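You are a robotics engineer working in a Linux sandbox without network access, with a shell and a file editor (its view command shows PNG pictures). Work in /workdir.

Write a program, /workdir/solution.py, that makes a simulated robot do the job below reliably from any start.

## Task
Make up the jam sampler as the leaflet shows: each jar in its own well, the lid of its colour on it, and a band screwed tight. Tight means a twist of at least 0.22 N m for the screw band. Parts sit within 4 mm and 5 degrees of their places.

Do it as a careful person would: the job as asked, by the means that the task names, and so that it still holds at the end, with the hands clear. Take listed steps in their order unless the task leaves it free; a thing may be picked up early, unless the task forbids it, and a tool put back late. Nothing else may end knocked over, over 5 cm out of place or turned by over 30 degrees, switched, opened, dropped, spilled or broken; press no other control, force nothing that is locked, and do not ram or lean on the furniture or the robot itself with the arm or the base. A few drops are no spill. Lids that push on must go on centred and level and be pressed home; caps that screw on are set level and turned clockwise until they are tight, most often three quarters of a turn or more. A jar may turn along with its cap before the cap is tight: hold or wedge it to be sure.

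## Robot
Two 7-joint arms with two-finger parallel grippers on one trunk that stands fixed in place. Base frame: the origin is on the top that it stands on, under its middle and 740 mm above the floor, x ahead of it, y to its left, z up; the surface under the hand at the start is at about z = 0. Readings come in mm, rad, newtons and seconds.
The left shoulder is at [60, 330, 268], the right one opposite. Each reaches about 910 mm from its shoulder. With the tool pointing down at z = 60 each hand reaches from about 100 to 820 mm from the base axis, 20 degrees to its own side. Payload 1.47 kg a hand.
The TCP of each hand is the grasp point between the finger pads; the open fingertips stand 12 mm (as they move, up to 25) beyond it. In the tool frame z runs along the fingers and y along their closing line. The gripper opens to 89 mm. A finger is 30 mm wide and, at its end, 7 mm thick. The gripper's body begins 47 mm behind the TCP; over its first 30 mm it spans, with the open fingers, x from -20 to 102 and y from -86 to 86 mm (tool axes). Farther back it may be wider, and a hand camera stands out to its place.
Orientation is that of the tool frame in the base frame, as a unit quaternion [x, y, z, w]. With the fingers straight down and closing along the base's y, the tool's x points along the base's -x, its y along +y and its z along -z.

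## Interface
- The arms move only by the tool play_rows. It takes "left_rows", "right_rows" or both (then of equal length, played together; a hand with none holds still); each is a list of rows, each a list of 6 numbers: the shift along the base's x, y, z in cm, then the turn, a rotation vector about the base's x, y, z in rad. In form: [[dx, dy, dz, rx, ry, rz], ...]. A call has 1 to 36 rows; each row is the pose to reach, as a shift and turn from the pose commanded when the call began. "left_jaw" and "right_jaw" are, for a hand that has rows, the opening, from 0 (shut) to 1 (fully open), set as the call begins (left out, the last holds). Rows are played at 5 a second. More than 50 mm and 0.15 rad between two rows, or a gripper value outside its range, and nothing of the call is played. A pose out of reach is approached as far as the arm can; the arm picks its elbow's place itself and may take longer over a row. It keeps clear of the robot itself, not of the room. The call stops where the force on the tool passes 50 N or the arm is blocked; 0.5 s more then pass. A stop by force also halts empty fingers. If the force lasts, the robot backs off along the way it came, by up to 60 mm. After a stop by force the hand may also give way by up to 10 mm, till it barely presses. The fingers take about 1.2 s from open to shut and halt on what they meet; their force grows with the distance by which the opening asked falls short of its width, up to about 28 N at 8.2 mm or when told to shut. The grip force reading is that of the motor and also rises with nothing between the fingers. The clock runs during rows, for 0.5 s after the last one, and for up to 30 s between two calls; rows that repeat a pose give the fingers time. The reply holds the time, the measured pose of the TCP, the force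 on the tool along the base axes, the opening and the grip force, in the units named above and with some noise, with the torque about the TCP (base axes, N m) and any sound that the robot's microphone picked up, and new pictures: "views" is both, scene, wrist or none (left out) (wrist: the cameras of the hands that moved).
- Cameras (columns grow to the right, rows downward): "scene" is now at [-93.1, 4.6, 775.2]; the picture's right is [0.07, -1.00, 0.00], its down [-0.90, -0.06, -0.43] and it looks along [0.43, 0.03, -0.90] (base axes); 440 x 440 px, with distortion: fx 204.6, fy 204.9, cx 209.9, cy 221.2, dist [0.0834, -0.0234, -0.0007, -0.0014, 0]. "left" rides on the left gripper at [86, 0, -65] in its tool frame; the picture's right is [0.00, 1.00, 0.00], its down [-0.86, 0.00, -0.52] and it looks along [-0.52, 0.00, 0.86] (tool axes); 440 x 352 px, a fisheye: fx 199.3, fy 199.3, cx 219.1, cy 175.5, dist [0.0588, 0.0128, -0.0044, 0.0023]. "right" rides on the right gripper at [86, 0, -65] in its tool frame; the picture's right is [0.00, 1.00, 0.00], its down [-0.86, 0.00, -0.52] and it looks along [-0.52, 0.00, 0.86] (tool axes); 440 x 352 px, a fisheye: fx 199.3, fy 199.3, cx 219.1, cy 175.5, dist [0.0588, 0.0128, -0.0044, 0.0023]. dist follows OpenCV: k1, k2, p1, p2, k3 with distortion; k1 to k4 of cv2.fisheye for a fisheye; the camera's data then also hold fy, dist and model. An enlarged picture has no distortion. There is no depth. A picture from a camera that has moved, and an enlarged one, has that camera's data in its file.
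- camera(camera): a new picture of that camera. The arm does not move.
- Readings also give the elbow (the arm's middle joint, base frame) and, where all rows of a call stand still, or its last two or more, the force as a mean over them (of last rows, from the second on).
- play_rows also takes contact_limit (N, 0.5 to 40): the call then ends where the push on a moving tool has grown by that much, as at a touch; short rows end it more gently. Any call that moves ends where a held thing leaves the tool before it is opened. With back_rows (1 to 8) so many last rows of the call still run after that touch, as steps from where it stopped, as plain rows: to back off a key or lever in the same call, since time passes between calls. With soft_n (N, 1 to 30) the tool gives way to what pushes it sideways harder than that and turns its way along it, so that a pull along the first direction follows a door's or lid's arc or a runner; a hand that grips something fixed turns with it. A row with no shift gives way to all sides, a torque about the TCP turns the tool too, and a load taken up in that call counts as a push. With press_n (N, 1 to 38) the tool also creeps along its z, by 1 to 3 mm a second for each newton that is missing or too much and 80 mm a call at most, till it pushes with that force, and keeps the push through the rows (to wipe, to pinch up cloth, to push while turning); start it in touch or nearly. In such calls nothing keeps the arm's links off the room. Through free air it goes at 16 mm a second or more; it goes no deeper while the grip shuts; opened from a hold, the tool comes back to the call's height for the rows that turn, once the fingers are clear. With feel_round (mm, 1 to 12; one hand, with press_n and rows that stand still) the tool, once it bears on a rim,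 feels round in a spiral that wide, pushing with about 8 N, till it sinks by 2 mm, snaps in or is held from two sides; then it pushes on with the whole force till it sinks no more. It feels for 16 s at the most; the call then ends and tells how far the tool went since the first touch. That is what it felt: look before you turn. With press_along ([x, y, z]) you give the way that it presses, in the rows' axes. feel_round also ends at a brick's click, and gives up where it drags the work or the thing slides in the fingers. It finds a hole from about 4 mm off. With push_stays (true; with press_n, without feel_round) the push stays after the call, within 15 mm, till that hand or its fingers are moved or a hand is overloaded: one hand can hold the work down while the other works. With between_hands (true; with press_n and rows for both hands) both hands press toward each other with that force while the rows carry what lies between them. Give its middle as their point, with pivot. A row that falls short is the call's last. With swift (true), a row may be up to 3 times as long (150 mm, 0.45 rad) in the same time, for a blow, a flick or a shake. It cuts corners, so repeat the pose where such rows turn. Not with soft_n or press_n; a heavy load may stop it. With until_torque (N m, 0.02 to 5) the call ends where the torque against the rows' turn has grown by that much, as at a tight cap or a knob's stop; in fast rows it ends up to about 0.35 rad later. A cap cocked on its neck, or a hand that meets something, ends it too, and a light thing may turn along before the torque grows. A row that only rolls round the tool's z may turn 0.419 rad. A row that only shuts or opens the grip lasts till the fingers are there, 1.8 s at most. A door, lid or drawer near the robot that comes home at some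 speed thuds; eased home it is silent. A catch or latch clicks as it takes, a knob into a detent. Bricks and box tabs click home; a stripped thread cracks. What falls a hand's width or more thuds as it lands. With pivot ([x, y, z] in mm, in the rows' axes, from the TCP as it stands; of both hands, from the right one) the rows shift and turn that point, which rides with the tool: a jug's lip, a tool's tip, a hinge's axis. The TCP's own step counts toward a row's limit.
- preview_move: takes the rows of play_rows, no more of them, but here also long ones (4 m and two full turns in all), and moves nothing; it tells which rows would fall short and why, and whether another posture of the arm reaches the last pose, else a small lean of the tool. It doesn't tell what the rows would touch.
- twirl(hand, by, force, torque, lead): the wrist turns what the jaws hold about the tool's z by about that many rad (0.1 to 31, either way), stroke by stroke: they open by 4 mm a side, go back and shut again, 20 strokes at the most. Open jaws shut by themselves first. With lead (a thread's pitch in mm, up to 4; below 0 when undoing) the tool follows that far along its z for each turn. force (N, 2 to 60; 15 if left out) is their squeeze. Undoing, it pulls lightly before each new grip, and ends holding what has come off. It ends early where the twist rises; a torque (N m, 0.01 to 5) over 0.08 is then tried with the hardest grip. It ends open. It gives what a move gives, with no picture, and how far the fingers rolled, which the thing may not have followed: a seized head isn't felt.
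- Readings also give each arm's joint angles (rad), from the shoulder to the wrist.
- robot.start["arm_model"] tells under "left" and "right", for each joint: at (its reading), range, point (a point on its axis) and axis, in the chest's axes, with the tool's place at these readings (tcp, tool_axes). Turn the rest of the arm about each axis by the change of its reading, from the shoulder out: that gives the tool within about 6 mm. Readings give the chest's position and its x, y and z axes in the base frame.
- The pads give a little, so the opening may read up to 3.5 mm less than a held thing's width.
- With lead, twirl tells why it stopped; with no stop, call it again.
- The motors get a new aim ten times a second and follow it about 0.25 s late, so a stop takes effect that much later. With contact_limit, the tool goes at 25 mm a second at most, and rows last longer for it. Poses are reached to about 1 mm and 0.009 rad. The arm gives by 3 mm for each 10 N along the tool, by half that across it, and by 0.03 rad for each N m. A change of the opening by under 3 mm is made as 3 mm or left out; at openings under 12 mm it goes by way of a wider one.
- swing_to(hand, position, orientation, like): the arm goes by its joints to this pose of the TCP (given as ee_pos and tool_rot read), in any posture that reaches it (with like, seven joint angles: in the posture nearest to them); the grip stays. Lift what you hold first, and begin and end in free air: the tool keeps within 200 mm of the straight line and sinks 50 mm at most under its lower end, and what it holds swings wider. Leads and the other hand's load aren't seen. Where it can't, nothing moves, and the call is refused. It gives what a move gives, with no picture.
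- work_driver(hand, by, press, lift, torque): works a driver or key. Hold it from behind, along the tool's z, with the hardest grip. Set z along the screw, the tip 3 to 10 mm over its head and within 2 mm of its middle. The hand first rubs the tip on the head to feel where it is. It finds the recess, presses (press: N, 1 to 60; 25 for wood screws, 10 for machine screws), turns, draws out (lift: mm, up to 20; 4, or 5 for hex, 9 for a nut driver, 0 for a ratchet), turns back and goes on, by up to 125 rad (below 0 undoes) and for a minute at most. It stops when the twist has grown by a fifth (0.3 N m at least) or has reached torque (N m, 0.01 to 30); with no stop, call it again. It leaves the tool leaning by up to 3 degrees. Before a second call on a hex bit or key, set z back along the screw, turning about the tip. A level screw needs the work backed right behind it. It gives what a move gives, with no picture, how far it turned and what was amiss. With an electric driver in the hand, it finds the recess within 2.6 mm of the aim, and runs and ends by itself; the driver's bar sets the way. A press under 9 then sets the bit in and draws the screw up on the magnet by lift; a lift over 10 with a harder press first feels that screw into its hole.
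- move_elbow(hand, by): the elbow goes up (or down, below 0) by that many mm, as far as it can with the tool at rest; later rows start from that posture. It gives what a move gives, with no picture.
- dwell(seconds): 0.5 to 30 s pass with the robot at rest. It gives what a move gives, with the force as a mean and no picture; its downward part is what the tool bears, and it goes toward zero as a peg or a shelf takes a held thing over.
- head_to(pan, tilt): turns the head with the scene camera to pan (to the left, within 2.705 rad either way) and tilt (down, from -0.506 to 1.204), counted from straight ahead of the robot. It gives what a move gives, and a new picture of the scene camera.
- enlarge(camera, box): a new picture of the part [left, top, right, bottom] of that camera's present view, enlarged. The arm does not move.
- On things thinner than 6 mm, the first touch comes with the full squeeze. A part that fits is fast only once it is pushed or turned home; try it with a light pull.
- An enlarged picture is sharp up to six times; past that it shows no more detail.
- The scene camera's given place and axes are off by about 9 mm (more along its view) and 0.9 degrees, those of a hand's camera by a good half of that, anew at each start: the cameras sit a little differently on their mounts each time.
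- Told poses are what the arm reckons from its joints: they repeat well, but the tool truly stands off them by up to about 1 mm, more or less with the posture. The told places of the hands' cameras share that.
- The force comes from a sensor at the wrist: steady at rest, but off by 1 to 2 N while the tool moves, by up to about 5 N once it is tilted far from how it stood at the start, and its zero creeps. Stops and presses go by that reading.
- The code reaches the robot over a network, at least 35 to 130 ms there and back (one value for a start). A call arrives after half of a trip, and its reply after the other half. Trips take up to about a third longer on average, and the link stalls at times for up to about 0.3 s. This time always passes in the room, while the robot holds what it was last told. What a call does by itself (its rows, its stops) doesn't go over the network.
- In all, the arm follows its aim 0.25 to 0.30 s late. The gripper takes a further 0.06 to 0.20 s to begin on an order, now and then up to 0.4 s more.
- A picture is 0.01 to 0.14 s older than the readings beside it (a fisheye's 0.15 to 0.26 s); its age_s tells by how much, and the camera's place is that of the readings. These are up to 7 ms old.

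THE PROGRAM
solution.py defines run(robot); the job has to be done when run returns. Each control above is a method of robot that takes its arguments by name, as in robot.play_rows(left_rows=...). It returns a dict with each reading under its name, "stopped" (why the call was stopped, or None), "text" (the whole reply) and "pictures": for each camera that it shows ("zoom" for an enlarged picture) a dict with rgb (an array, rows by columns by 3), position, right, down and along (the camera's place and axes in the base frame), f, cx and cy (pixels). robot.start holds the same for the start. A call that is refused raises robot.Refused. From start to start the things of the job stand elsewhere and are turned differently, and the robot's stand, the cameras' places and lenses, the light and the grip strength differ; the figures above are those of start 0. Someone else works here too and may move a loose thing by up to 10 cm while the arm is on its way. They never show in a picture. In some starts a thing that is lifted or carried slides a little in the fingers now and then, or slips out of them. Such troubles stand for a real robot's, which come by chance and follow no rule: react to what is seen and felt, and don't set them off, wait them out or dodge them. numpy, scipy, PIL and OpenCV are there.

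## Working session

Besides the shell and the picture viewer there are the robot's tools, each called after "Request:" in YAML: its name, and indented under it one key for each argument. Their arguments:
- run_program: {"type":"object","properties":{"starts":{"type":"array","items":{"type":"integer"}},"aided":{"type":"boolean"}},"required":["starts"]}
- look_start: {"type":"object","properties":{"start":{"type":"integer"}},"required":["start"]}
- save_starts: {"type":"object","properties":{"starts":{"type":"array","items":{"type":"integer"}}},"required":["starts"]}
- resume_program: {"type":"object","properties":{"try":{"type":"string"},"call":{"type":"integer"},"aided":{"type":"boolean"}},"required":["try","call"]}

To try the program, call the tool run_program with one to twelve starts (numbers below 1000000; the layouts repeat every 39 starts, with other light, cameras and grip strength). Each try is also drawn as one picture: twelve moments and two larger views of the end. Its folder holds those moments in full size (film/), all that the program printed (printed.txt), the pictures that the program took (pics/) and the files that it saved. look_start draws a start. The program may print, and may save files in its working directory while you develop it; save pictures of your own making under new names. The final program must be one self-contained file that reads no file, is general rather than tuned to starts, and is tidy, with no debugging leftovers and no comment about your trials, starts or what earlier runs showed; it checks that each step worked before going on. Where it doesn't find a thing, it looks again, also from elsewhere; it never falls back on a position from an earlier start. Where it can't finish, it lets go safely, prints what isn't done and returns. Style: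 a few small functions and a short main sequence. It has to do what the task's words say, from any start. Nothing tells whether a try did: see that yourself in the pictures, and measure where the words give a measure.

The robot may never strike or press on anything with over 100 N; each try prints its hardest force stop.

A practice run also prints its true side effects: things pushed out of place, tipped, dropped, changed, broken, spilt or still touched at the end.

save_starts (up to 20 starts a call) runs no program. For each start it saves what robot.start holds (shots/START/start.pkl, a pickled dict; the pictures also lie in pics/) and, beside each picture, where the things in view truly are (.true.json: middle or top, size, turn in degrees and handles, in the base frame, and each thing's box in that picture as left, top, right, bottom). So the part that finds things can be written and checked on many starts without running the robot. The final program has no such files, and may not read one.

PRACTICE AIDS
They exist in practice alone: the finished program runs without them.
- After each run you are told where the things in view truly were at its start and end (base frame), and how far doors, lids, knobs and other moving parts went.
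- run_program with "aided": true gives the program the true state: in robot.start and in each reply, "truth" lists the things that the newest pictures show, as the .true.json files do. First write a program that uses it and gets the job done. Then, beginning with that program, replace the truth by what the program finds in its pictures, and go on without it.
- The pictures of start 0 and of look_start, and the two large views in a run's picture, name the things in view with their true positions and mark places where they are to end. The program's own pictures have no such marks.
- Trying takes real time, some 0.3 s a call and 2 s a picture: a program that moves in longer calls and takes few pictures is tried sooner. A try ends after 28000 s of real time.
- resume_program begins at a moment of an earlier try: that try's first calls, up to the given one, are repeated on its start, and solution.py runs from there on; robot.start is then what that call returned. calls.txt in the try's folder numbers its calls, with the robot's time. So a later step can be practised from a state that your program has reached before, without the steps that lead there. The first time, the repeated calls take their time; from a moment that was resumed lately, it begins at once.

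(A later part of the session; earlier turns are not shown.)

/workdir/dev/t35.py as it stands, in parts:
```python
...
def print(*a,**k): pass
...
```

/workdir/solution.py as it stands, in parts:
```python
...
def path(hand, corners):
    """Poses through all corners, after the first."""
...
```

Request:
run_program:
  starts: [156,157,158,162,163,173,175,178,191,194]

```text
start 156: the program ran to its end; ended at 886 s after 466 calls; force stops 0; side effects: none; picture: runs/044_start156/film.png
truly, at the start (base frame, mm): jam caddy middle [323.0, 70.0, 14.0], turned -90.0 degrees; strawberry jam jar middle [190.0, 74.0, 35.0], turned -139.0 degrees; red flat lid middle [337.0, -301.0, 22.0], turned 177.0 degrees; grape jam jar middle [545.0, 327.0, 35.0], turned 86.0 degrees; purple flat lid middle [253.0, -209.0, 22.0], turned 177.0 degrees; peach jam jar middle [443.0, 118.0, 35.0], turned -64.0 degrees; orange flat lid middle [341.0, -213.0, 22.0], turned 177.0 degrees; mint jam jar middle [145.0, 180.0, 35.0], turned 72.0 degrees; green flat lid middle [249.0, -297.0, 22.0], turned 177.0 degrees; screw band middle [425.0, 26.0, 7.0], turned -177.0 degrees; screw band middle [66.0, -187.0, 7.0], turned 38.0 degrees; screw band middle [33.0, 172.0, 7.0], turned -26.0 degrees; screw band middle [223.0, 313.0, 7.0], turned -120.0 degrees; sampler leaflet middle [631.0, 49.0, 133.0], turned -97.0 degrees; lid rest middle [295.0, -255.0, 10.0], turned -93.0 degrees
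truly, at the end (base frame, mm): jam caddy middle [324.0, 70.0, 14.0], turned -90.0 degrees; strawberry jam jar middle [339.0, 199.0, 47.0], turned -115.0 degrees; red flat lid middle [339.0, 199.0, 82.0], turned -129.0 degrees; grape jam jar middle [338.0, 112.0, 47.0], turned 35.0 degrees; purple flat lid middle [338.0, 112.0, 82.0], turned 177.0 degrees; peach jam jar middle [338.0, 25.0, 47.0], turned -104.0 degrees; orange flat lid middle [338.0, 26.0, 82.0], turned -172.0 degrees; mint jam jar middle [337.0, -58.0, 47.0], turned 66.0 degrees; green flat lid middle [336.0, -58.0, 82.0], turned -148.0 degrees; screw band middle [338.0, 25.0, 78.0], turned 130.0 degrees; screw band middle [337.0, -58.0, 78.0], turned -11.0 degrees; screw band middle [338.0, 112.0, 78.0], turned -40.0 degrees; screw band middle [339.0, 199.0, 78.0], turned -169.0 degrees; green and cream tile middle [250.0, -612.0, 10.0], turned -92.0 degrees; red and cream tile middle [330.0, -612.0, 10.0], turned 177.0 degrees; red and cream tile middle [250.0, -532.0, 10.0], turned -89.0 degrees
Done: red jar in its well
Done: purple jar in its well
Done: orange jar in its well
Done: green jar in its well
Done: lid on the red jar
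Done: lid on the purple jar
Done: lid on the orange jar
Done: lid on the green jar
Done: band on the red jar
Done: band of the red jar screwed down
Done: band on the purple jar
Done: band of the purple jar screwed down
Done: band on the orange jar
Done: band of the orange jar screwed down
Done: band on the green jar
Done: band of the green jar screwed down
Done: band of the red jar tight
Done: band of the purple jar tight
Done: band of the orange jar tight
Done: band of the green jar tight

start 157: the program ran to its end; ended at 980 s after 507 calls; force stops 0; side effects: none; picture: runs/044_start157/film.png
truly, at the start (base frame, mm): jam caddy middle [268.0, -140.0, 14.0], turned -97.0 degrees; strawberry jam jar middle [419.0, 98.0, 35.0], turned 65.0 degrees; red flat lid middle [319.0, -474.0, 22.0], turned -180.0 degrees; grape jam jar middle [459.0, 234.0, 35.0], turned -17.0 degrees; purple flat lid middle [231.0, -386.0, 22.0], turned -180.0 degrees; peach jam jar middle [423.0, -85.0, 35.0], turned -118.0 degrees; orange flat lid middle [319.0, -386.0, 22.0], turned -180.0 degrees; mint jam jar middle [188.0, 96.0, 35.0], turned 85.0 degrees; green flat lid middle [231.0, -474.0, 22.0], turned -180.0 degrees; screw band middle [432.0, -438.0, 7.0], turned 51.0 degrees; screw band middle [413.0, -223.0, 7.0], turned -111.0 degrees; screw band middle [325.0, 265.0, 7.0], turned -106.0 degrees; screw band middle [165.0, 201.0, 7.0], turned 162.0 degrees; sampler leaflet middle [647.0, -38.0, 133.0], turned -98.0 degrees; lid rest middle [275.0, -430.0, 10.0], turned -90.0 degrees; red and cream tile middle [330.0, -602.0, 10.0], turned -85.0 degrees
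truly, at the end (base frame, mm): jam caddy middle [269.0, -141.0, 14.0], turned -97.0 degrees; strawberry jam jar middle [300.0, -16.0, 47.0], turned 28.0 degrees; red flat lid middle [300.0, -16.0, 82.0], turned -106.0 degrees; grape jam jar middle [289.0, -101.0, 47.0], turned -66.0 degrees; purple flat lid middle [289.0, -102.0, 82.0], turned -105.0 degrees; peach jam jar middle [279.0, -185.0, 47.0], turned -111.0 degrees; orange flat lid middle [279.0, -184.0, 82.0], turned -122.0 degrees; mint jam jar middle [267.0, -271.0, 47.0], turned 79.0 degrees; green flat lid middle [268.0, -271.0, 82.0], turned -108.0 degrees; screw band middle [267.0, -271.0, 78.0], turned 101.0 degrees; screw band middle [279.0, -185.0, 78.0], turned -24.0 degrees; screw band middle [300.0, -16.0, 78.0], turned -167.0 degrees; screw band middle [289.0, -101.0, 78.0], turned 140.0 degrees; rotor vane middle [317.0, 740.0, 40.0], turned -90.0 degrees; red and cream tile middle [250.0, -682.0, 10.0], turned -89.0 degrees; green and cream tile middle [250.0, -762.0, 10.0], turned -92.0 degrees
Done: red jar in its well
Done: purple jar in its well
Done: orange jar in its well
Done: green jar in its well
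Done: lid on the red jar
Done: lid on the purple jar
Done: lid on the orange jar
Done: lid on the green jar
Done: band on the red jar
Done: band of the red jar screwed down
Done: band on the purple jar
Done: band of the purple jar screwed down
Done: band on the orange jar
Done: band of the orange jar screwed down
Done: band on the green jar
Done: band of the green jar screwed down
Done: band of the red jar tight
Done: band of the purple jar tight
Done: band of the orange jar tight
Done: band of the green jar tight

start 158: the program ran to its end; ended at 930 s after 491 calls; force stops 0; side effects: none; picture: runs/044_start158/film.png
truly, at the start (base frame, mm): jam caddy middle [318.0, -70.0, 14.0], turned -90.0 degrees; strawberry jam jar middle [445.0, -34.0, 35.0], turned 158.0 degrees; red flat lid middle [359.0, -414.0, 22.0], turned -154.0 degrees; grape jam jar middle [132.0, -19.0, 35.0], turned 153.0 degrees; purple flat lid middle [241.0, -374.0, 22.0], turned -154.0 degrees; peach jam jar middle [584.0, 282.0, 35.0], turned -88.0 degrees; orange flat lid middle [320.0, -335.0, 22.0], turned -154.0 degrees; mint jam jar middle [432.0, 150.0, 35.0], turned 173.0 degrees; green flat lid middle [280.0, -453.0, 22.0], turned -154.0 degrees; screw band middle [567.0, -470.0, 7.0], turned 8.0 degrees; screw band middle [421.0, -125.0, 7.0], turned -171.0 degrees; screw band middle [303.0, 272.0, 7.0], turned 31.0 degrees; screw band middle [118.0, 218.0, 7.0], turned -29.0 degrees; red and cream tile middle [330.0, -552.0, 10.0], turned -85.0 degrees; lid rest middle [300.0, -394.0, 10.0], turned -64.0 degrees; green and cream tile middle [410.0, -632.0, 10.0], turned 89.0 degrees
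truly, at the end (base frame, mm): jam caddy middle [319.0, -70.0, 14.0], turned -90.0 degrees; strawberry jam jar middle [334.0, 59.0, 47.0], turned 100.0 degrees; red flat lid middle [334.0, 58.0, 82.0], turned -80.0 degrees; grape jam jar middle [334.0, -29.0, 47.0], turned 159.0 degrees; purple flat lid middle [334.0, -29.0, 82.0], turned -90.0 degrees; peach jam jar middle [334.0, -112.0, 47.0], turned -155.0 degrees; orange flat lid middle [333.0, -112.0, 82.0], turned -112.0 degrees; mint jam jar middle [334.0, -198.0, 47.0], turned 122.0 degrees; green flat lid middle [335.0, -198.0, 82.0], turned -86.0 degrees; screw band middle [334.0, -198.0, 78.0], turned 65.0 degrees; screw band middle [334.0, -112.0, 78.0], turned -145.0 degrees; screw band middle [334.0, 59.0, 78.0], turned -20.0 degrees; screw band middle [334.0, -29.0, 78.0], turned -38.0 degrees; green and cream tile middle [250.0, -712.0, 10.0], turned -92.0 degrees; rotor vane middle [317.0, 790.0, 40.0], turned -90.0 degrees; red and cream tile middle [250.0, -632.0, 10.0], turned -89.0 degrees
Done: red jar in its well
Done: purple jar in its well
Done: orange jar in its well
Done: green jar in its well
Done: lid on the red jar
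Done: lid on the purple jar
Done: lid on the orange jar
Done: lid on the green jar
Done: band on the red jar
Done: band of the red jar screwed down
Done: band on the purple jar
Done: band of the purple jar screwed down
Done: band on the orange jar
Done: band of the orange jar screwed down
Done: band on the green jar
Done: band of the green jar screwed down
Done: band of the red jar tight
Done: band of the purple jar tight
Done: band of the orange jar tight
Done: band of the green jar tight

start 162: the program ran to its end; ended at 964 s after 502 calls; force stops 0; side effects: none; picture: runs/044_start162/film.png
truly, at the start (base frame, mm): jam caddy middle [191.0, -87.0, 14.0], turned 80.0 degrees; strawberry jam jar middle [168.0, 168.0, 35.0], turned -22.0 degrees; red flat lid middle [260.0, -515.0, 22.0], turned -163.0 degrees; grape jam jar middle [364.0, 272.0, 35.0], turned -82.0 degrees; purple flat lid middle [150.0, -457.0, 22.0], turned -163.0 degrees; peach jam jar middle [339.0, 36.0, 35.0], turned 34.0 degrees; orange flat lid middle [234.0, -431.0, 22.0], turned -163.0 degrees; mint jam jar middle [288.0, 168.0, 35.0], turned -121.0 degrees; green flat lid middle [176.0, -541.0, 22.0], turned -163.0 degrees; screw band middle [556.0, -441.0, 7.0], turned 29.0 degrees; screw band middle [401.0, -517.0, 7.0], turned 8.0 degrees; screw band middle [372.0, -110.0, 7.0], turned 171.0 degrees; screw band middle [438.0, -10.0, 7.0], turned -154.0 degrees; sampler leaflet middle [624.0, -159.0, 133.0], turned -90.0 degrees; red and cream tile middle [250.0, -732.0, 10.0], turned -89.0 degrees; blue and yellow tile middle [250.0, -652.0, 10.0], turned -92.0 degrees
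truly, at the end (base frame, mm): jam caddy middle [192.0, -86.0, 14.0], turned 80.0 degrees; strawberry jam jar middle [156.0, -211.0, 47.0], turned 30.0 degrees; red flat lid middle [156.0, -211.0, 82.0], turned -133.0 degrees; grape jam jar middle [171.0, -124.0, 47.0], turned -159.0 degrees; purple flat lid middle [171.0, -124.0, 82.0], turned -61.0 degrees; peach jam jar middle [186.0, -40.0, 47.0], turned 5.0 degrees; orange flat lid middle [186.0, -40.0, 82.0], turned -72.0 degrees; mint jam jar middle [202.0, 44.0, 47.0], turned -170.0 degrees; green flat lid middle [202.0, 44.0, 82.0], turned -52.0 degrees; screw band middle [171.0, -124.0, 78.0], turned 135.0 degrees; screw band middle [156.0, -211.0, 78.0], turned 32.0 degrees; screw band middle [186.0, -40.0, 78.0], turned -173.0 degrees; screw band middle [202.0, 44.0, 78.0], turned -147.0 degrees; rotor vane middle [317.0, 690.0, 40.0], turned -90.0 degrees; red and cream tile middle [250.0, -732.0, 10.0], turned -89.0 degrees; blue and yellow tile middle [250.0, -652.0, 10.0], turned -92.0 degrees
Done: red jar in its well
Done: purple jar in its well
Done: orange jar in its well
Done: green jar in its well
Done: lid on the red jar
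Done: lid on the purple jar
Done: lid on the orange jar
Done: lid on the green jar
Done: band on the red jar
Done: band of the red jar screwed down
Done: band on the purple jar
Done: band of the purple jar screwed down
Done: band on the orange jar
Done: band of the orange jar screwed down
Done: band on the green jar
Done: band of the green jar screwed down
Done: band of the red jar tight
Done: band of the purple jar tight
Done: band of the orange jar tight
Done: band of the green jar tight

start 163: the program ran to its end; ended at 958 s after 520 calls; force stops 0; side effects: none; picture: runs/044_start163/film.png
truly, at the start (base frame, mm): jam caddy middle [265.0, 287.0, 14.0], turned -87.0 degrees; strawberry jam jar middle [306.0, 673.0, 35.0], turned -142.0 degrees; red flat lid middle [366.0, -55.0, 22.0], turned 171.0 degrees; grape jam jar middle [501.0, 532.0, 35.0], turned -23.0 degrees; purple flat lid middle [294.0, 46.0, 22.0], turned 171.0 degrees; peach jam jar middle [268.0, 564.0, 35.0], turned 67.0 degrees; orange flat lid middle [381.0, 31.0, 22.0], turned 171.0 degrees; mint jam jar middle [398.0, 311.0, 35.0], turned -37.0 degrees; green flat lid middle [279.0, -41.0, 22.0], turned 171.0 degrees; screw band middle [435.0, -158.0, 7.0], turned -121.0 degrees; screw band middle [104.0, 90.0, 7.0], turned -7.0 degrees; screw band middle [114.0, 430.0, 7.0], turned -70.0 degrees; screw band middle [102.0, 668.0, 7.0], turned 173.0 degrees; lid rest middle [330.0, -5.0, 10.0], turned -99.0 degrees; sampler leaflet middle [587.0, 208.0, 133.0], turned -94.0 degrees; red and cream tile middle [280.0, -202.0, 10.0], turned -85.0 degrees
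truly, at the end (base frame, mm): jam caddy middle [266.0, 287.0, 14.0], turned -87.0 degrees; strawberry jam jar middle [275.0, 418.0, 47.0], turned -178.0 degrees; red flat lid middle [275.0, 418.0, 82.0], turned -86.0 degrees; grape jam jar middle [279.0, 331.0, 47.0], turned -105.0 degrees; purple flat lid middle [280.0, 330.0, 82.0], turned 167.0 degrees; peach jam jar middle [283.0, 245.0, 47.0], turned -28.0 degrees; orange flat lid middle [283.0, 245.0, 82.0], turned -164.0 degrees; mint jam jar middle [287.0, 159.0, 47.0], turned -91.0 degrees; green flat lid middle [287.0, 158.0, 82.0], turned 177.0 degrees; screw band middle [287.0, 159.0, 78.0], turned -79.0 degrees; screw band middle [283.0, 245.0, 78.0], turned -5.0 degrees; screw band middle [279.0, 331.0, 78.0], turned 163.0 degrees; screw band middle [275.0, 418.0, 78.0], turned 143.0 degrees
Done: red jar in its well
Done: purple jar in its well
Done: orange jar in its well
Done: green jar in its well
Done: lid on the red jar
Done: lid on the purple jar
Done: lid on the orange jar
Done: lid on the green jar
Done: band on the red jar
Done: band of the red jar screwed down
Done: band on the purple jar
Done: band of the purple jar screwed down
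Done: band on the orange jar
Done: band of the orange jar screwed down
Done: band on the green jar
Done: band of the green jar screwed down
Done: band of the red jar tight
Done: band of the purple jar tight
Done: band of the orange jar tight
Done: band of the green jar tight

start 173: the program ran to its end; ended at 909 s after 496 calls; force stops 0; side effects: none; picture: runs/044_start173/film.png
truly, at the start (base frame, mm): jam caddy middle [303.0, -79.0, 14.0], turned -95.0 degrees; strawberry jam jar middle [350.0, 192.0, 35.0], turned 102.0 degrees; red flat lid middle [283.0, -429.0, 22.0], turned 171.0 degrees; grape jam jar middle [350.0, 366.0, 35.0], turned 51.0 degrees; purple flat lid middle [211.0, -328.0, 22.0], turned 171.0 degrees; peach jam jar middle [595.0, 276.0, 35.0], turned -93.0 degrees; orange flat lid middle [298.0, -342.0, 22.0], turned 171.0 degrees; mint jam jar middle [462.0, -68.0, 35.0], turned 22.0 degrees; green flat lid middle [196.0, -415.0, 22.0], turned 171.0 degrees; screw band middle [502.0, -380.0, 7.0], turned -28.0 degrees; screw band middle [432.0, -264.0, 7.0], turned 167.0 degrees; screw band middle [151.0, -131.0, 7.0], turned -44.0 degrees; screw band middle [222.0, 223.0, 7.0], turned 78.0 degrees; sampler leaflet middle [632.0, -51.0, 133.0], turned -95.0 degrees; lid rest middle [247.0, -378.0, 10.0], turned -99.0 degrees; red and cream tile middle [330.0, -552.0, 10.0], turned -85.0 degrees
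truly, at the end (base frame, mm): jam caddy middle [304.0, -79.0, 14.0], turned -95.0 degrees; strawberry jam jar middle [330.0, 48.0, 47.0], turned 67.0 degrees; red flat lid middle [330.0, 48.0, 82.0], turned -124.0 degrees; grape jam jar middle [323.0, -37.0, 47.0], turned -17.0 degrees; purple flat lid middle [324.0, -37.0, 82.0], turned -147.0 degrees; peach jam jar middle [316.0, -123.0, 47.0], turned -157.0 degrees; orange flat lid middle [316.0, -123.0, 82.0], turned -154.0 degrees; mint jam jar middle [308.0, -208.0, 47.0], turned -29.0 degrees; green flat lid middle [307.0, -208.0, 82.0], turned -162.0 degrees; screw band middle [308.0, -208.0, 78.0], turned -4.0 degrees; screw band middle [316.0, -123.0, 78.0], turned 156.0 degrees; screw band middle [323.0, -37.0, 78.0], turned -45.0 degrees; screw band middle [330.0, 48.0, 78.0], turned 39.0 degrees; green and cream tile middle [250.0, -712.0, 10.0], turned -92.0 degrees; rotor vane middle [317.0, 790.0, 40.0], turned -90.0 degrees; red and cream tile middle [250.0, -632.0, 10.0], turned -89.0 degrees
Done: red jar in its well
Done: purple jar in its well
Done: orange jar in its well
Done: green jar in its well
Done: lid on the red jar
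Done: lid on the purple jar
Done: lid on the orange jar
Done: lid on the green jar
Done: band on the red jar
Done: band of the red jar screwed down
Done: band on the purple jar
Done: band of the purple jar screwed down
Done: band on the orange jar
Done: band of the orange jar screwed down
Done: band on the green jar
Done: band of the green jar screwed down
Done: band of the red jar tight
Done: band of the purple jar tight
Done: band of the orange jar tight
Done: band of the green jar tight

start 175: the program ran to its end; ended at 918 s after 472 calls; force stops 0; side effects: none; picture: runs/044_start175/film.png
truly, at the start (base frame, mm): jam caddy middle [330.0, -56.0, 14.0], turned -92.0 degrees; strawberry jam jar middle [346.0, 292.0, 35.0], turned 6.0 degrees; red flat lid middle [355.0, -392.0, 22.0], turned 165.0 degrees; grape jam jar middle [234.0, 375.0, 35.0], turned 76.0 degrees; purple flat lid middle [292.0, -284.0, 22.0], turned 165.0 degrees; peach jam jar middle [511.0, 154.0, 35.0], turned 7.0 degrees; orange flat lid middle [377.0, -306.0, 22.0], turned 165.0 degrees; mint jam jar middle [475.0, -37.0, 35.0], turned -37.0 degrees; green flat lid middle [270.0, -370.0, 22.0], turned 165.0 degrees; screw band middle [100.0, -128.0, 7.0], turned 103.0 degrees; screw band middle [458.0, -413.0, 7.0], turned 87.0 degrees; screw band middle [165.0, 35.0, 7.0], turned -124.0 degrees; screw band middle [610.0, 255.0, 7.0], turned 81.0 degrees; sampler leaflet middle [644.0, -123.0, 133.0], turned -88.0 degrees; lid rest middle [324.0, -338.0, 10.0], turned -105.0 degrees
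truly, at the end (base frame, mm): jam caddy middle [331.0, -56.0, 14.0], turned -92.0 degrees; strawberry jam jar middle [349.0, 72.0, 47.0], turned -42.0 degrees; red flat lid middle [349.0, 72.0, 82.0], turned -143.0 degrees; grape jam jar middle [347.0, -13.0, 47.0], turned -9.0 degrees; purple flat lid middle [347.0, -13.0, 82.0], turned -51.0 degrees; peach jam jar middle [344.0, -100.0, 47.0], turned -88.0 degrees; orange flat lid middle [345.0, -99.0, 82.0], turned 149.0 degrees; mint jam jar middle [343.0, -184.0, 47.0], turned -68.0 degrees; green flat lid middle [343.0, -184.0, 82.0], turned -156.0 degrees; screw band middle [344.0, -100.0, 78.0], turned 62.0 degrees; screw band middle [343.0, -184.0, 78.0], turned 131.0 degrees; screw band middle [347.0, -13.0, 78.0], turned -115.0 degrees; screw band middle [349.0, 72.0, 78.0], turned 19.0 degrees; green and cream tile middle [250.0, -712.0, 10.0], turned -92.0 degrees; rotor vane middle [317.0, 790.0, 40.0], turned -90.0 degrees; red and cream tile middle [250.0, -632.0, 10.0], turned -89.0 degrees
Done: red jar in its well
Done: purple jar in its well
Done: orange jar in its well
Done: green jar in its well
Done: lid on the red jar
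Done: lid on the purple jar
Done: lid on the orange jar
Done: lid on the green jar
Done: band on the red jar
Done: band of the red jar screwed down
Done: band on the purple jar
Done: band of the purple jar screwed down
Done: band on the orange jar
Done: band of the orange jar screwed down
Done: band on the green jar
Done: band of the green jar screwed down
Done: band of the red jar tight
Done: band of the purple jar tight
Done: band of the orange jar tight
Done: band of the green jar tight

start 178: the program ran to its end; ended at 886 s after 481 calls; force stops 0; side effects: none; picture: runs/044_start178/film.png
truly, at the start (base frame, mm): jam caddy middle [318.0, -70.0, 14.0], turned -90.0 degrees; strawberry jam jar middle [437.0, 186.0, 35.0], turned 94.0 degrees; red flat lid middle [330.0, -441.0, 22.0], turned 157.0 degrees; grape jam jar middle [406.0, 350.0, 35.0], turned 72.0 degrees; purple flat lid middle [284.0, -326.0, 22.0], turned 157.0 degrees; peach jam jar middle [469.0, -33.0, 35.0], turned 161.0 degrees; orange flat lid middle [365.0, -360.0, 22.0], turned 157.0 degrees; mint jam jar middle [142.0, 215.0, 35.0], turned -22.0 degrees; green flat lid middle [249.0, -407.0, 22.0], turned 157.0 degrees; screw band middle [469.0, -152.0, 7.0], turned 25.0 degrees; screw band middle [561.0, -415.0, 7.0], turned -127.0 degrees; screw band middle [241.0, 212.0, 7.0], turned 97.0 degrees; screw band middle [153.0, 39.0, 7.0], turned -44.0 degrees; sampler leaflet middle [650.0, -81.0, 133.0], turned -92.0 degrees; lid rest middle [307.0, -384.0, 10.0], turned -113.0 degrees; red and cream tile middle [330.0, -552.0, 10.0], turned -85.0 degrees
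truly, at the end (base frame, mm): jam caddy middle [319.0, -70.0, 14.0], turned -90.0 degrees; strawberry jam jar middle [334.0, 59.0, 47.0], turned 51.0 degrees; red flat lid middle [334.0, 59.0, 82.0], turned -136.0 degrees; grape jam jar middle [333.0, -28.0, 47.0], turned 10.0 degrees; purple flat lid middle [333.0, -28.0, 82.0], turned -156.0 degrees; peach jam jar middle [333.0, -112.0, 47.0], turned 137.0 degrees; orange flat lid middle [333.0, -112.0, 82.0], turned -146.0 degrees; mint jam jar middle [334.0, -198.0, 47.0], turned -139.0 degrees; green flat lid middle [334.0, -198.0, 82.0], turned -179.0 degrees; screw band middle [333.0, -112.0, 78.0], turned 27.0 degrees; screw band middle [334.0, -198.0, 78.0], turned -110.0 degrees; screw band middle [334.0, 59.0, 78.0], turned 59.0 degrees; screw band middle [333.0, -28.0, 78.0], turned -52.0 degrees; rotor vane middle [317.0, 790.0, 40.0], turned -90.0 degrees; green and cream tile middle [250.0, -712.0, 10.0], turned -92.0 degrees; red and cream tile middle [250.0, -632.0, 10.0], turned -89.0 degrees
Done: red jar in its well
Done: purple jar in its well
Done: orange jar in its well
Done: green jar in its well
Done: lid on the red jar
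Done: lid on the purple jar
Done: lid on the orange jar
Done: lid on the green jar
Done: band on the red jar
Done: band of the red jar screwed down
Done: band on the purple jar
Done: band of the purple jar screwed down
Done: band on the orange jar
Done: band of the orange jar screwed down
Done: band on the green jar
Done: band of the green jar screwed down
Done: band of the red jar tight
Done: band of the purple jar tight
Done: band of the orange jar tight
Done: band of the green jar tight

start 191: the program ran to its end; ended at 905 s after 493 calls; force stops 0; side effects: none; picture: runs/044_start191/film.png
truly, at the start (base frame, mm): jam caddy middle [219.0, 108.0, 14.0], turned 179.0 degrees; strawberry jam jar middle [574.0, 461.0, 35.0], turned 52.0 degrees; red flat lid middle [423.0, -115.0, 22.0], turned 168.0 degrees; grape jam jar middle [226.0, 584.0, 35.0], turned -125.0 degrees; purple flat lid middle [356.0, -10.0, 22.0], turned 168.0 degrees; peach jam jar middle [419.0, 532.0, 35.0], turned -64.0 degrees; orange flat lid middle [442.0, -29.0, 22.0], turned 168.0 degrees; mint jam jar middle [302.0, 269.0, 35.0], turned -120.0 degrees; green flat lid middle [337.0, -96.0, 22.0], turned 168.0 degrees; screw band middle [90.0, -194.0, 7.0], turned -167.0 degrees; screw band middle [116.0, -73.0, 7.0], turned -26.0 degrees; screw band middle [414.0, 332.0, 7.0], turned -67.0 degrees; screw band middle [193.0, 355.0, 7.0], turned 155.0 degrees; lid rest middle [389.0, -63.0, 10.0], turned -102.0 degrees; sampler leaflet middle [630.0, 116.0, 133.0], turned -83.0 degrees
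truly, at the end (base frame, mm): jam caddy middle [219.0, 108.0, 14.0], turned 179.0 degrees; strawberry jam jar middle [349.0, 93.0, 47.0], turned 1.0 degrees; red flat lid middle [349.0, 93.0, 82.0], turned 179.0 degrees; grape jam jar middle [261.0, 94.0, 47.0], turned 129.0 degrees; purple flat lid middle [261.0, 94.0, 82.0], turned 152.0 degrees; peach jam jar middle [176.0, 95.0, 47.0], turned -139.0 degrees; orange flat lid middle [176.0, 95.0, 82.0], turned 161.0 degrees; mint jam jar middle [89.0, 96.0, 47.0], turned -150.0 degrees; green flat lid middle [90.0, 96.0, 82.0], turned 146.0 degrees; screw band middle [349.0, 93.0, 78.0], turned 138.0 degrees; screw band middle [261.0, 94.0, 78.0], turned -76.0 degrees; screw band middle [176.0, 95.0, 78.0], turned -135.0 degrees; screw band middle [89.0, 96.0, 78.0], turned 71.0 degrees; green and cream tile middle [250.0, -512.0, 10.0], turned -92.0 degrees; red and cream tile middle [330.0, -512.0, 10.0], turned 177.0 degrees; red and cream tile middle [250.0, -432.0, 10.0], turned -89.0 degrees
Done: red jar in its well
Done: purple jar in its well
Done: orange jar in its well
Done: green jar in its well
Done: lid on the red jar
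Done: lid on the purple jar
Done: lid on the orange jar
Done: lid on the green jar
Done: band on the red jar
Done: band of the red jar screwed down
Done: band on the purple jar
Done: band of the purple jar screwed down
Done: band on the orange jar
Done: band of the orange jar screwed down
Done: band on the green jar
Done: band of the green jar screwed down
Done: band of the red jar tight
Done: band of the purple jar tight
Done: band of the orange jar tight
Done: band of the green jar tight

start 194: the program ran to its end; ended at 866 s after 462 calls; force stops 0; side effects: none; picture: runs/044_start194/film.png
truly, at the start (base frame, mm): jam caddy middle [326.0, -30.0, 14.0], turned -94.0 degrees; strawberry jam jar middle [439.0, -80.0, 35.0], turned 175.0 degrees; red flat lid middle [299.0, -359.0, 22.0], turned -179.0 degrees; grape jam jar middle [105.0, 88.0, 35.0], turned 78.0 degrees; purple flat lid middle [209.0, -274.0, 22.0], turned -179.0 degrees; peach jam jar middle [409.0, 281.0, 35.0], turned 42.0 degrees; orange flat lid middle [297.0, -271.0, 22.0], turned -179.0 degrees; mint jam jar middle [208.0, 170.0, 35.0], turned 101.0 degrees; green flat lid middle [211.0, -362.0, 22.0], turned -179.0 degrees; screw band middle [652.0, -296.0, 7.0], turned 6.0 degrees; screw band middle [545.0, -252.0, 7.0], turned -155.0 degrees; screw band middle [451.0, 127.0, 7.0], turned 145.0 degrees; screw band middle [208.0, 270.0, 7.0], turned -15.0 degrees; sampler leaflet middle [622.0, 79.0, 133.0], turned -87.0 degrees; lid rest middle [254.0, -316.0, 10.0], turned -89.0 degrees
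truly, at the end (base frame, mm): jam caddy middle [326.0, -31.0, 14.0], turned -94.0 degrees; strawberry jam jar middle [348.0, 97.0, 47.0], turned -166.0 degrees; red flat lid middle [348.0, 97.0, 82.0], turned -130.0 degrees; grape jam jar middle [343.0, 10.0, 47.0], turned 22.0 degrees; purple flat lid middle [343.0, 10.0, 82.0], turned -164.0 degrees; peach jam jar middle [338.0, -74.0, 47.0], turned -38.0 degrees; orange flat lid middle [338.0, -75.0, 82.0], turned -179.0 degrees; mint jam jar middle [332.0, -159.0, 47.0], turned 71.0 degrees; green flat lid middle [332.0, -160.0, 82.0], turned -148.0 degrees; screw band middle [332.0, -159.0, 78.0], turned 4.0 degrees; screw band middle [338.0, -74.0, 78.0], turned -150.0 degrees; screw band middle [343.0, 10.0, 78.0], turned 85.0 degrees; screw band middle [348.0, 97.0, 78.0], turned -59.0 degrees; green and cream tile middle [250.0, -662.0, 10.0], turned -92.0 degrees; rotor vane middle [317.0, 840.0, 40.0], turned -90.0 degrees; red and cream tile middle [250.0, -582.0, 10.0], turned -89.0 degrees
Done: red jar in its well
Done: purple jar in its well
Done: orange jar in its well
Done: green jar in its well
Done: lid on the red jar
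Done: lid on the purple jar
Done: lid on the orange jar
Done: lid on the green jar
Done: band on the red jar
Done: band of the red jar screwed down
Done: band on the purple jar
Done: band of the purple jar screwed down
Done: band on the orange jar
Done: band of the orange jar screwed down
Done: band on the green jar
Done: band of the green jar screwed down
Done: band of the red jar tight
Done: band of the purple jar tight
Done: band of the orange jar tight
Done: band of the green jar tight
```

```bash
cd /workdir && cmp solution.py runs/044_start194/solution.py && echo same && python3 - <<'E'
import glob,os,cv2,numpy as np
D={156:((324,70,-90),(339,199,338,112,338,25,337,-58)),157:((269,-141,-97),(300,-16,289,-101,279,-185,267,-271)),158:((319,-70,-90),(334,59,334,-29,334,-112,334,-198)),162:((192,-86,80),(156,-211,171,-124,186,-40,202,44)),163:((266,287,-87),(275,418,279,331,283,245,287,159)),173:((304,-79,-95),(330,48,323,-37,316,-123,308,-208)),175:((331,-56,-92),(349,72,347,-13,344,-100,343,-184)),178:((319,-70,-90),(334,59,333,-28,333,-112,334,-198)),191:((219,108,179),(349,93,261,94,176,95,89,96)),194:((326,-31,-94),(348,97,343,10,338,-74,332,-159))}
rows=[]
for s,((x,y,a),j) in D.items():
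    a=np.radians(a); R=np.array([[np.cos(a),np.sin(a)],[-np.sin(a),np.cos(a)]]); w=np.array([[k,14] for k in(-129,-43,43,129)])@R+[x,y]
    F=sorted(glob.glob(f'/workdir/runs/044_start{s}/pics/*.png'))
    extra=[i for i,f in enumerate(F) if ('left' in f or 'right' in f) and not os.path.basename(f).startswith('000')][10:]
    print(s,np.round(np.linalg.norm(w-np.reshape(j,(4,2)),axis=1),1),len(F),[os.path.basename(F[i]) for i in extra])
    for i in [i for k,i in enumerate(extra) if k==0 or i-extra[k-1]>6]:
        r=[]
        for f in F[i-3:i+3]:
            im=cv2.resize(cv2.imread(f),(200,200),interpolation=cv2.INTER_AREA); cv2.putText(im,f'{s} '+os.path.basename(f)[:-4],(3,14),0,0.45,(0,255,255)); r.append(im)
        rows.append(np.hstack(r))
cv2.imwrite('/workdir/view/retries2.png',np.vstack(rows) if rows else np.zeros((20,20,3),np.uint8))
E
```

```text
same
156 [1.  1.  2.  1.4] 80 []
157 [1.9 1.3 1.4 0.3] 88 ['350_right.png']
158 [1.  2.2 1.4 1.4] 85 ['072_right.png']
162 [0.4 1.9 1.3 1.5] 80 []
163 [2.3 1.3 0.8 0.3] 88 []
173 [0.9 1.4 1.8 1.5] 80 []
175 [0.7 0.7 0.7 2.9] 80 []
178 [1.  1.  1.  1.4] 80 []
191 [1.8 1.1 0.3 0.8] 84 []
194 [1.  0.9 1.4 2. ] 80 []
```

View /workdir/view/retries2.png

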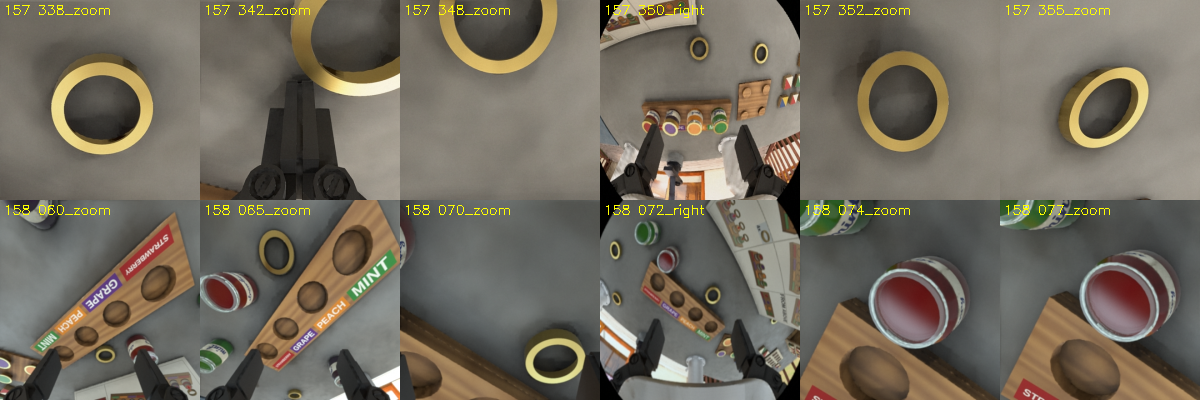

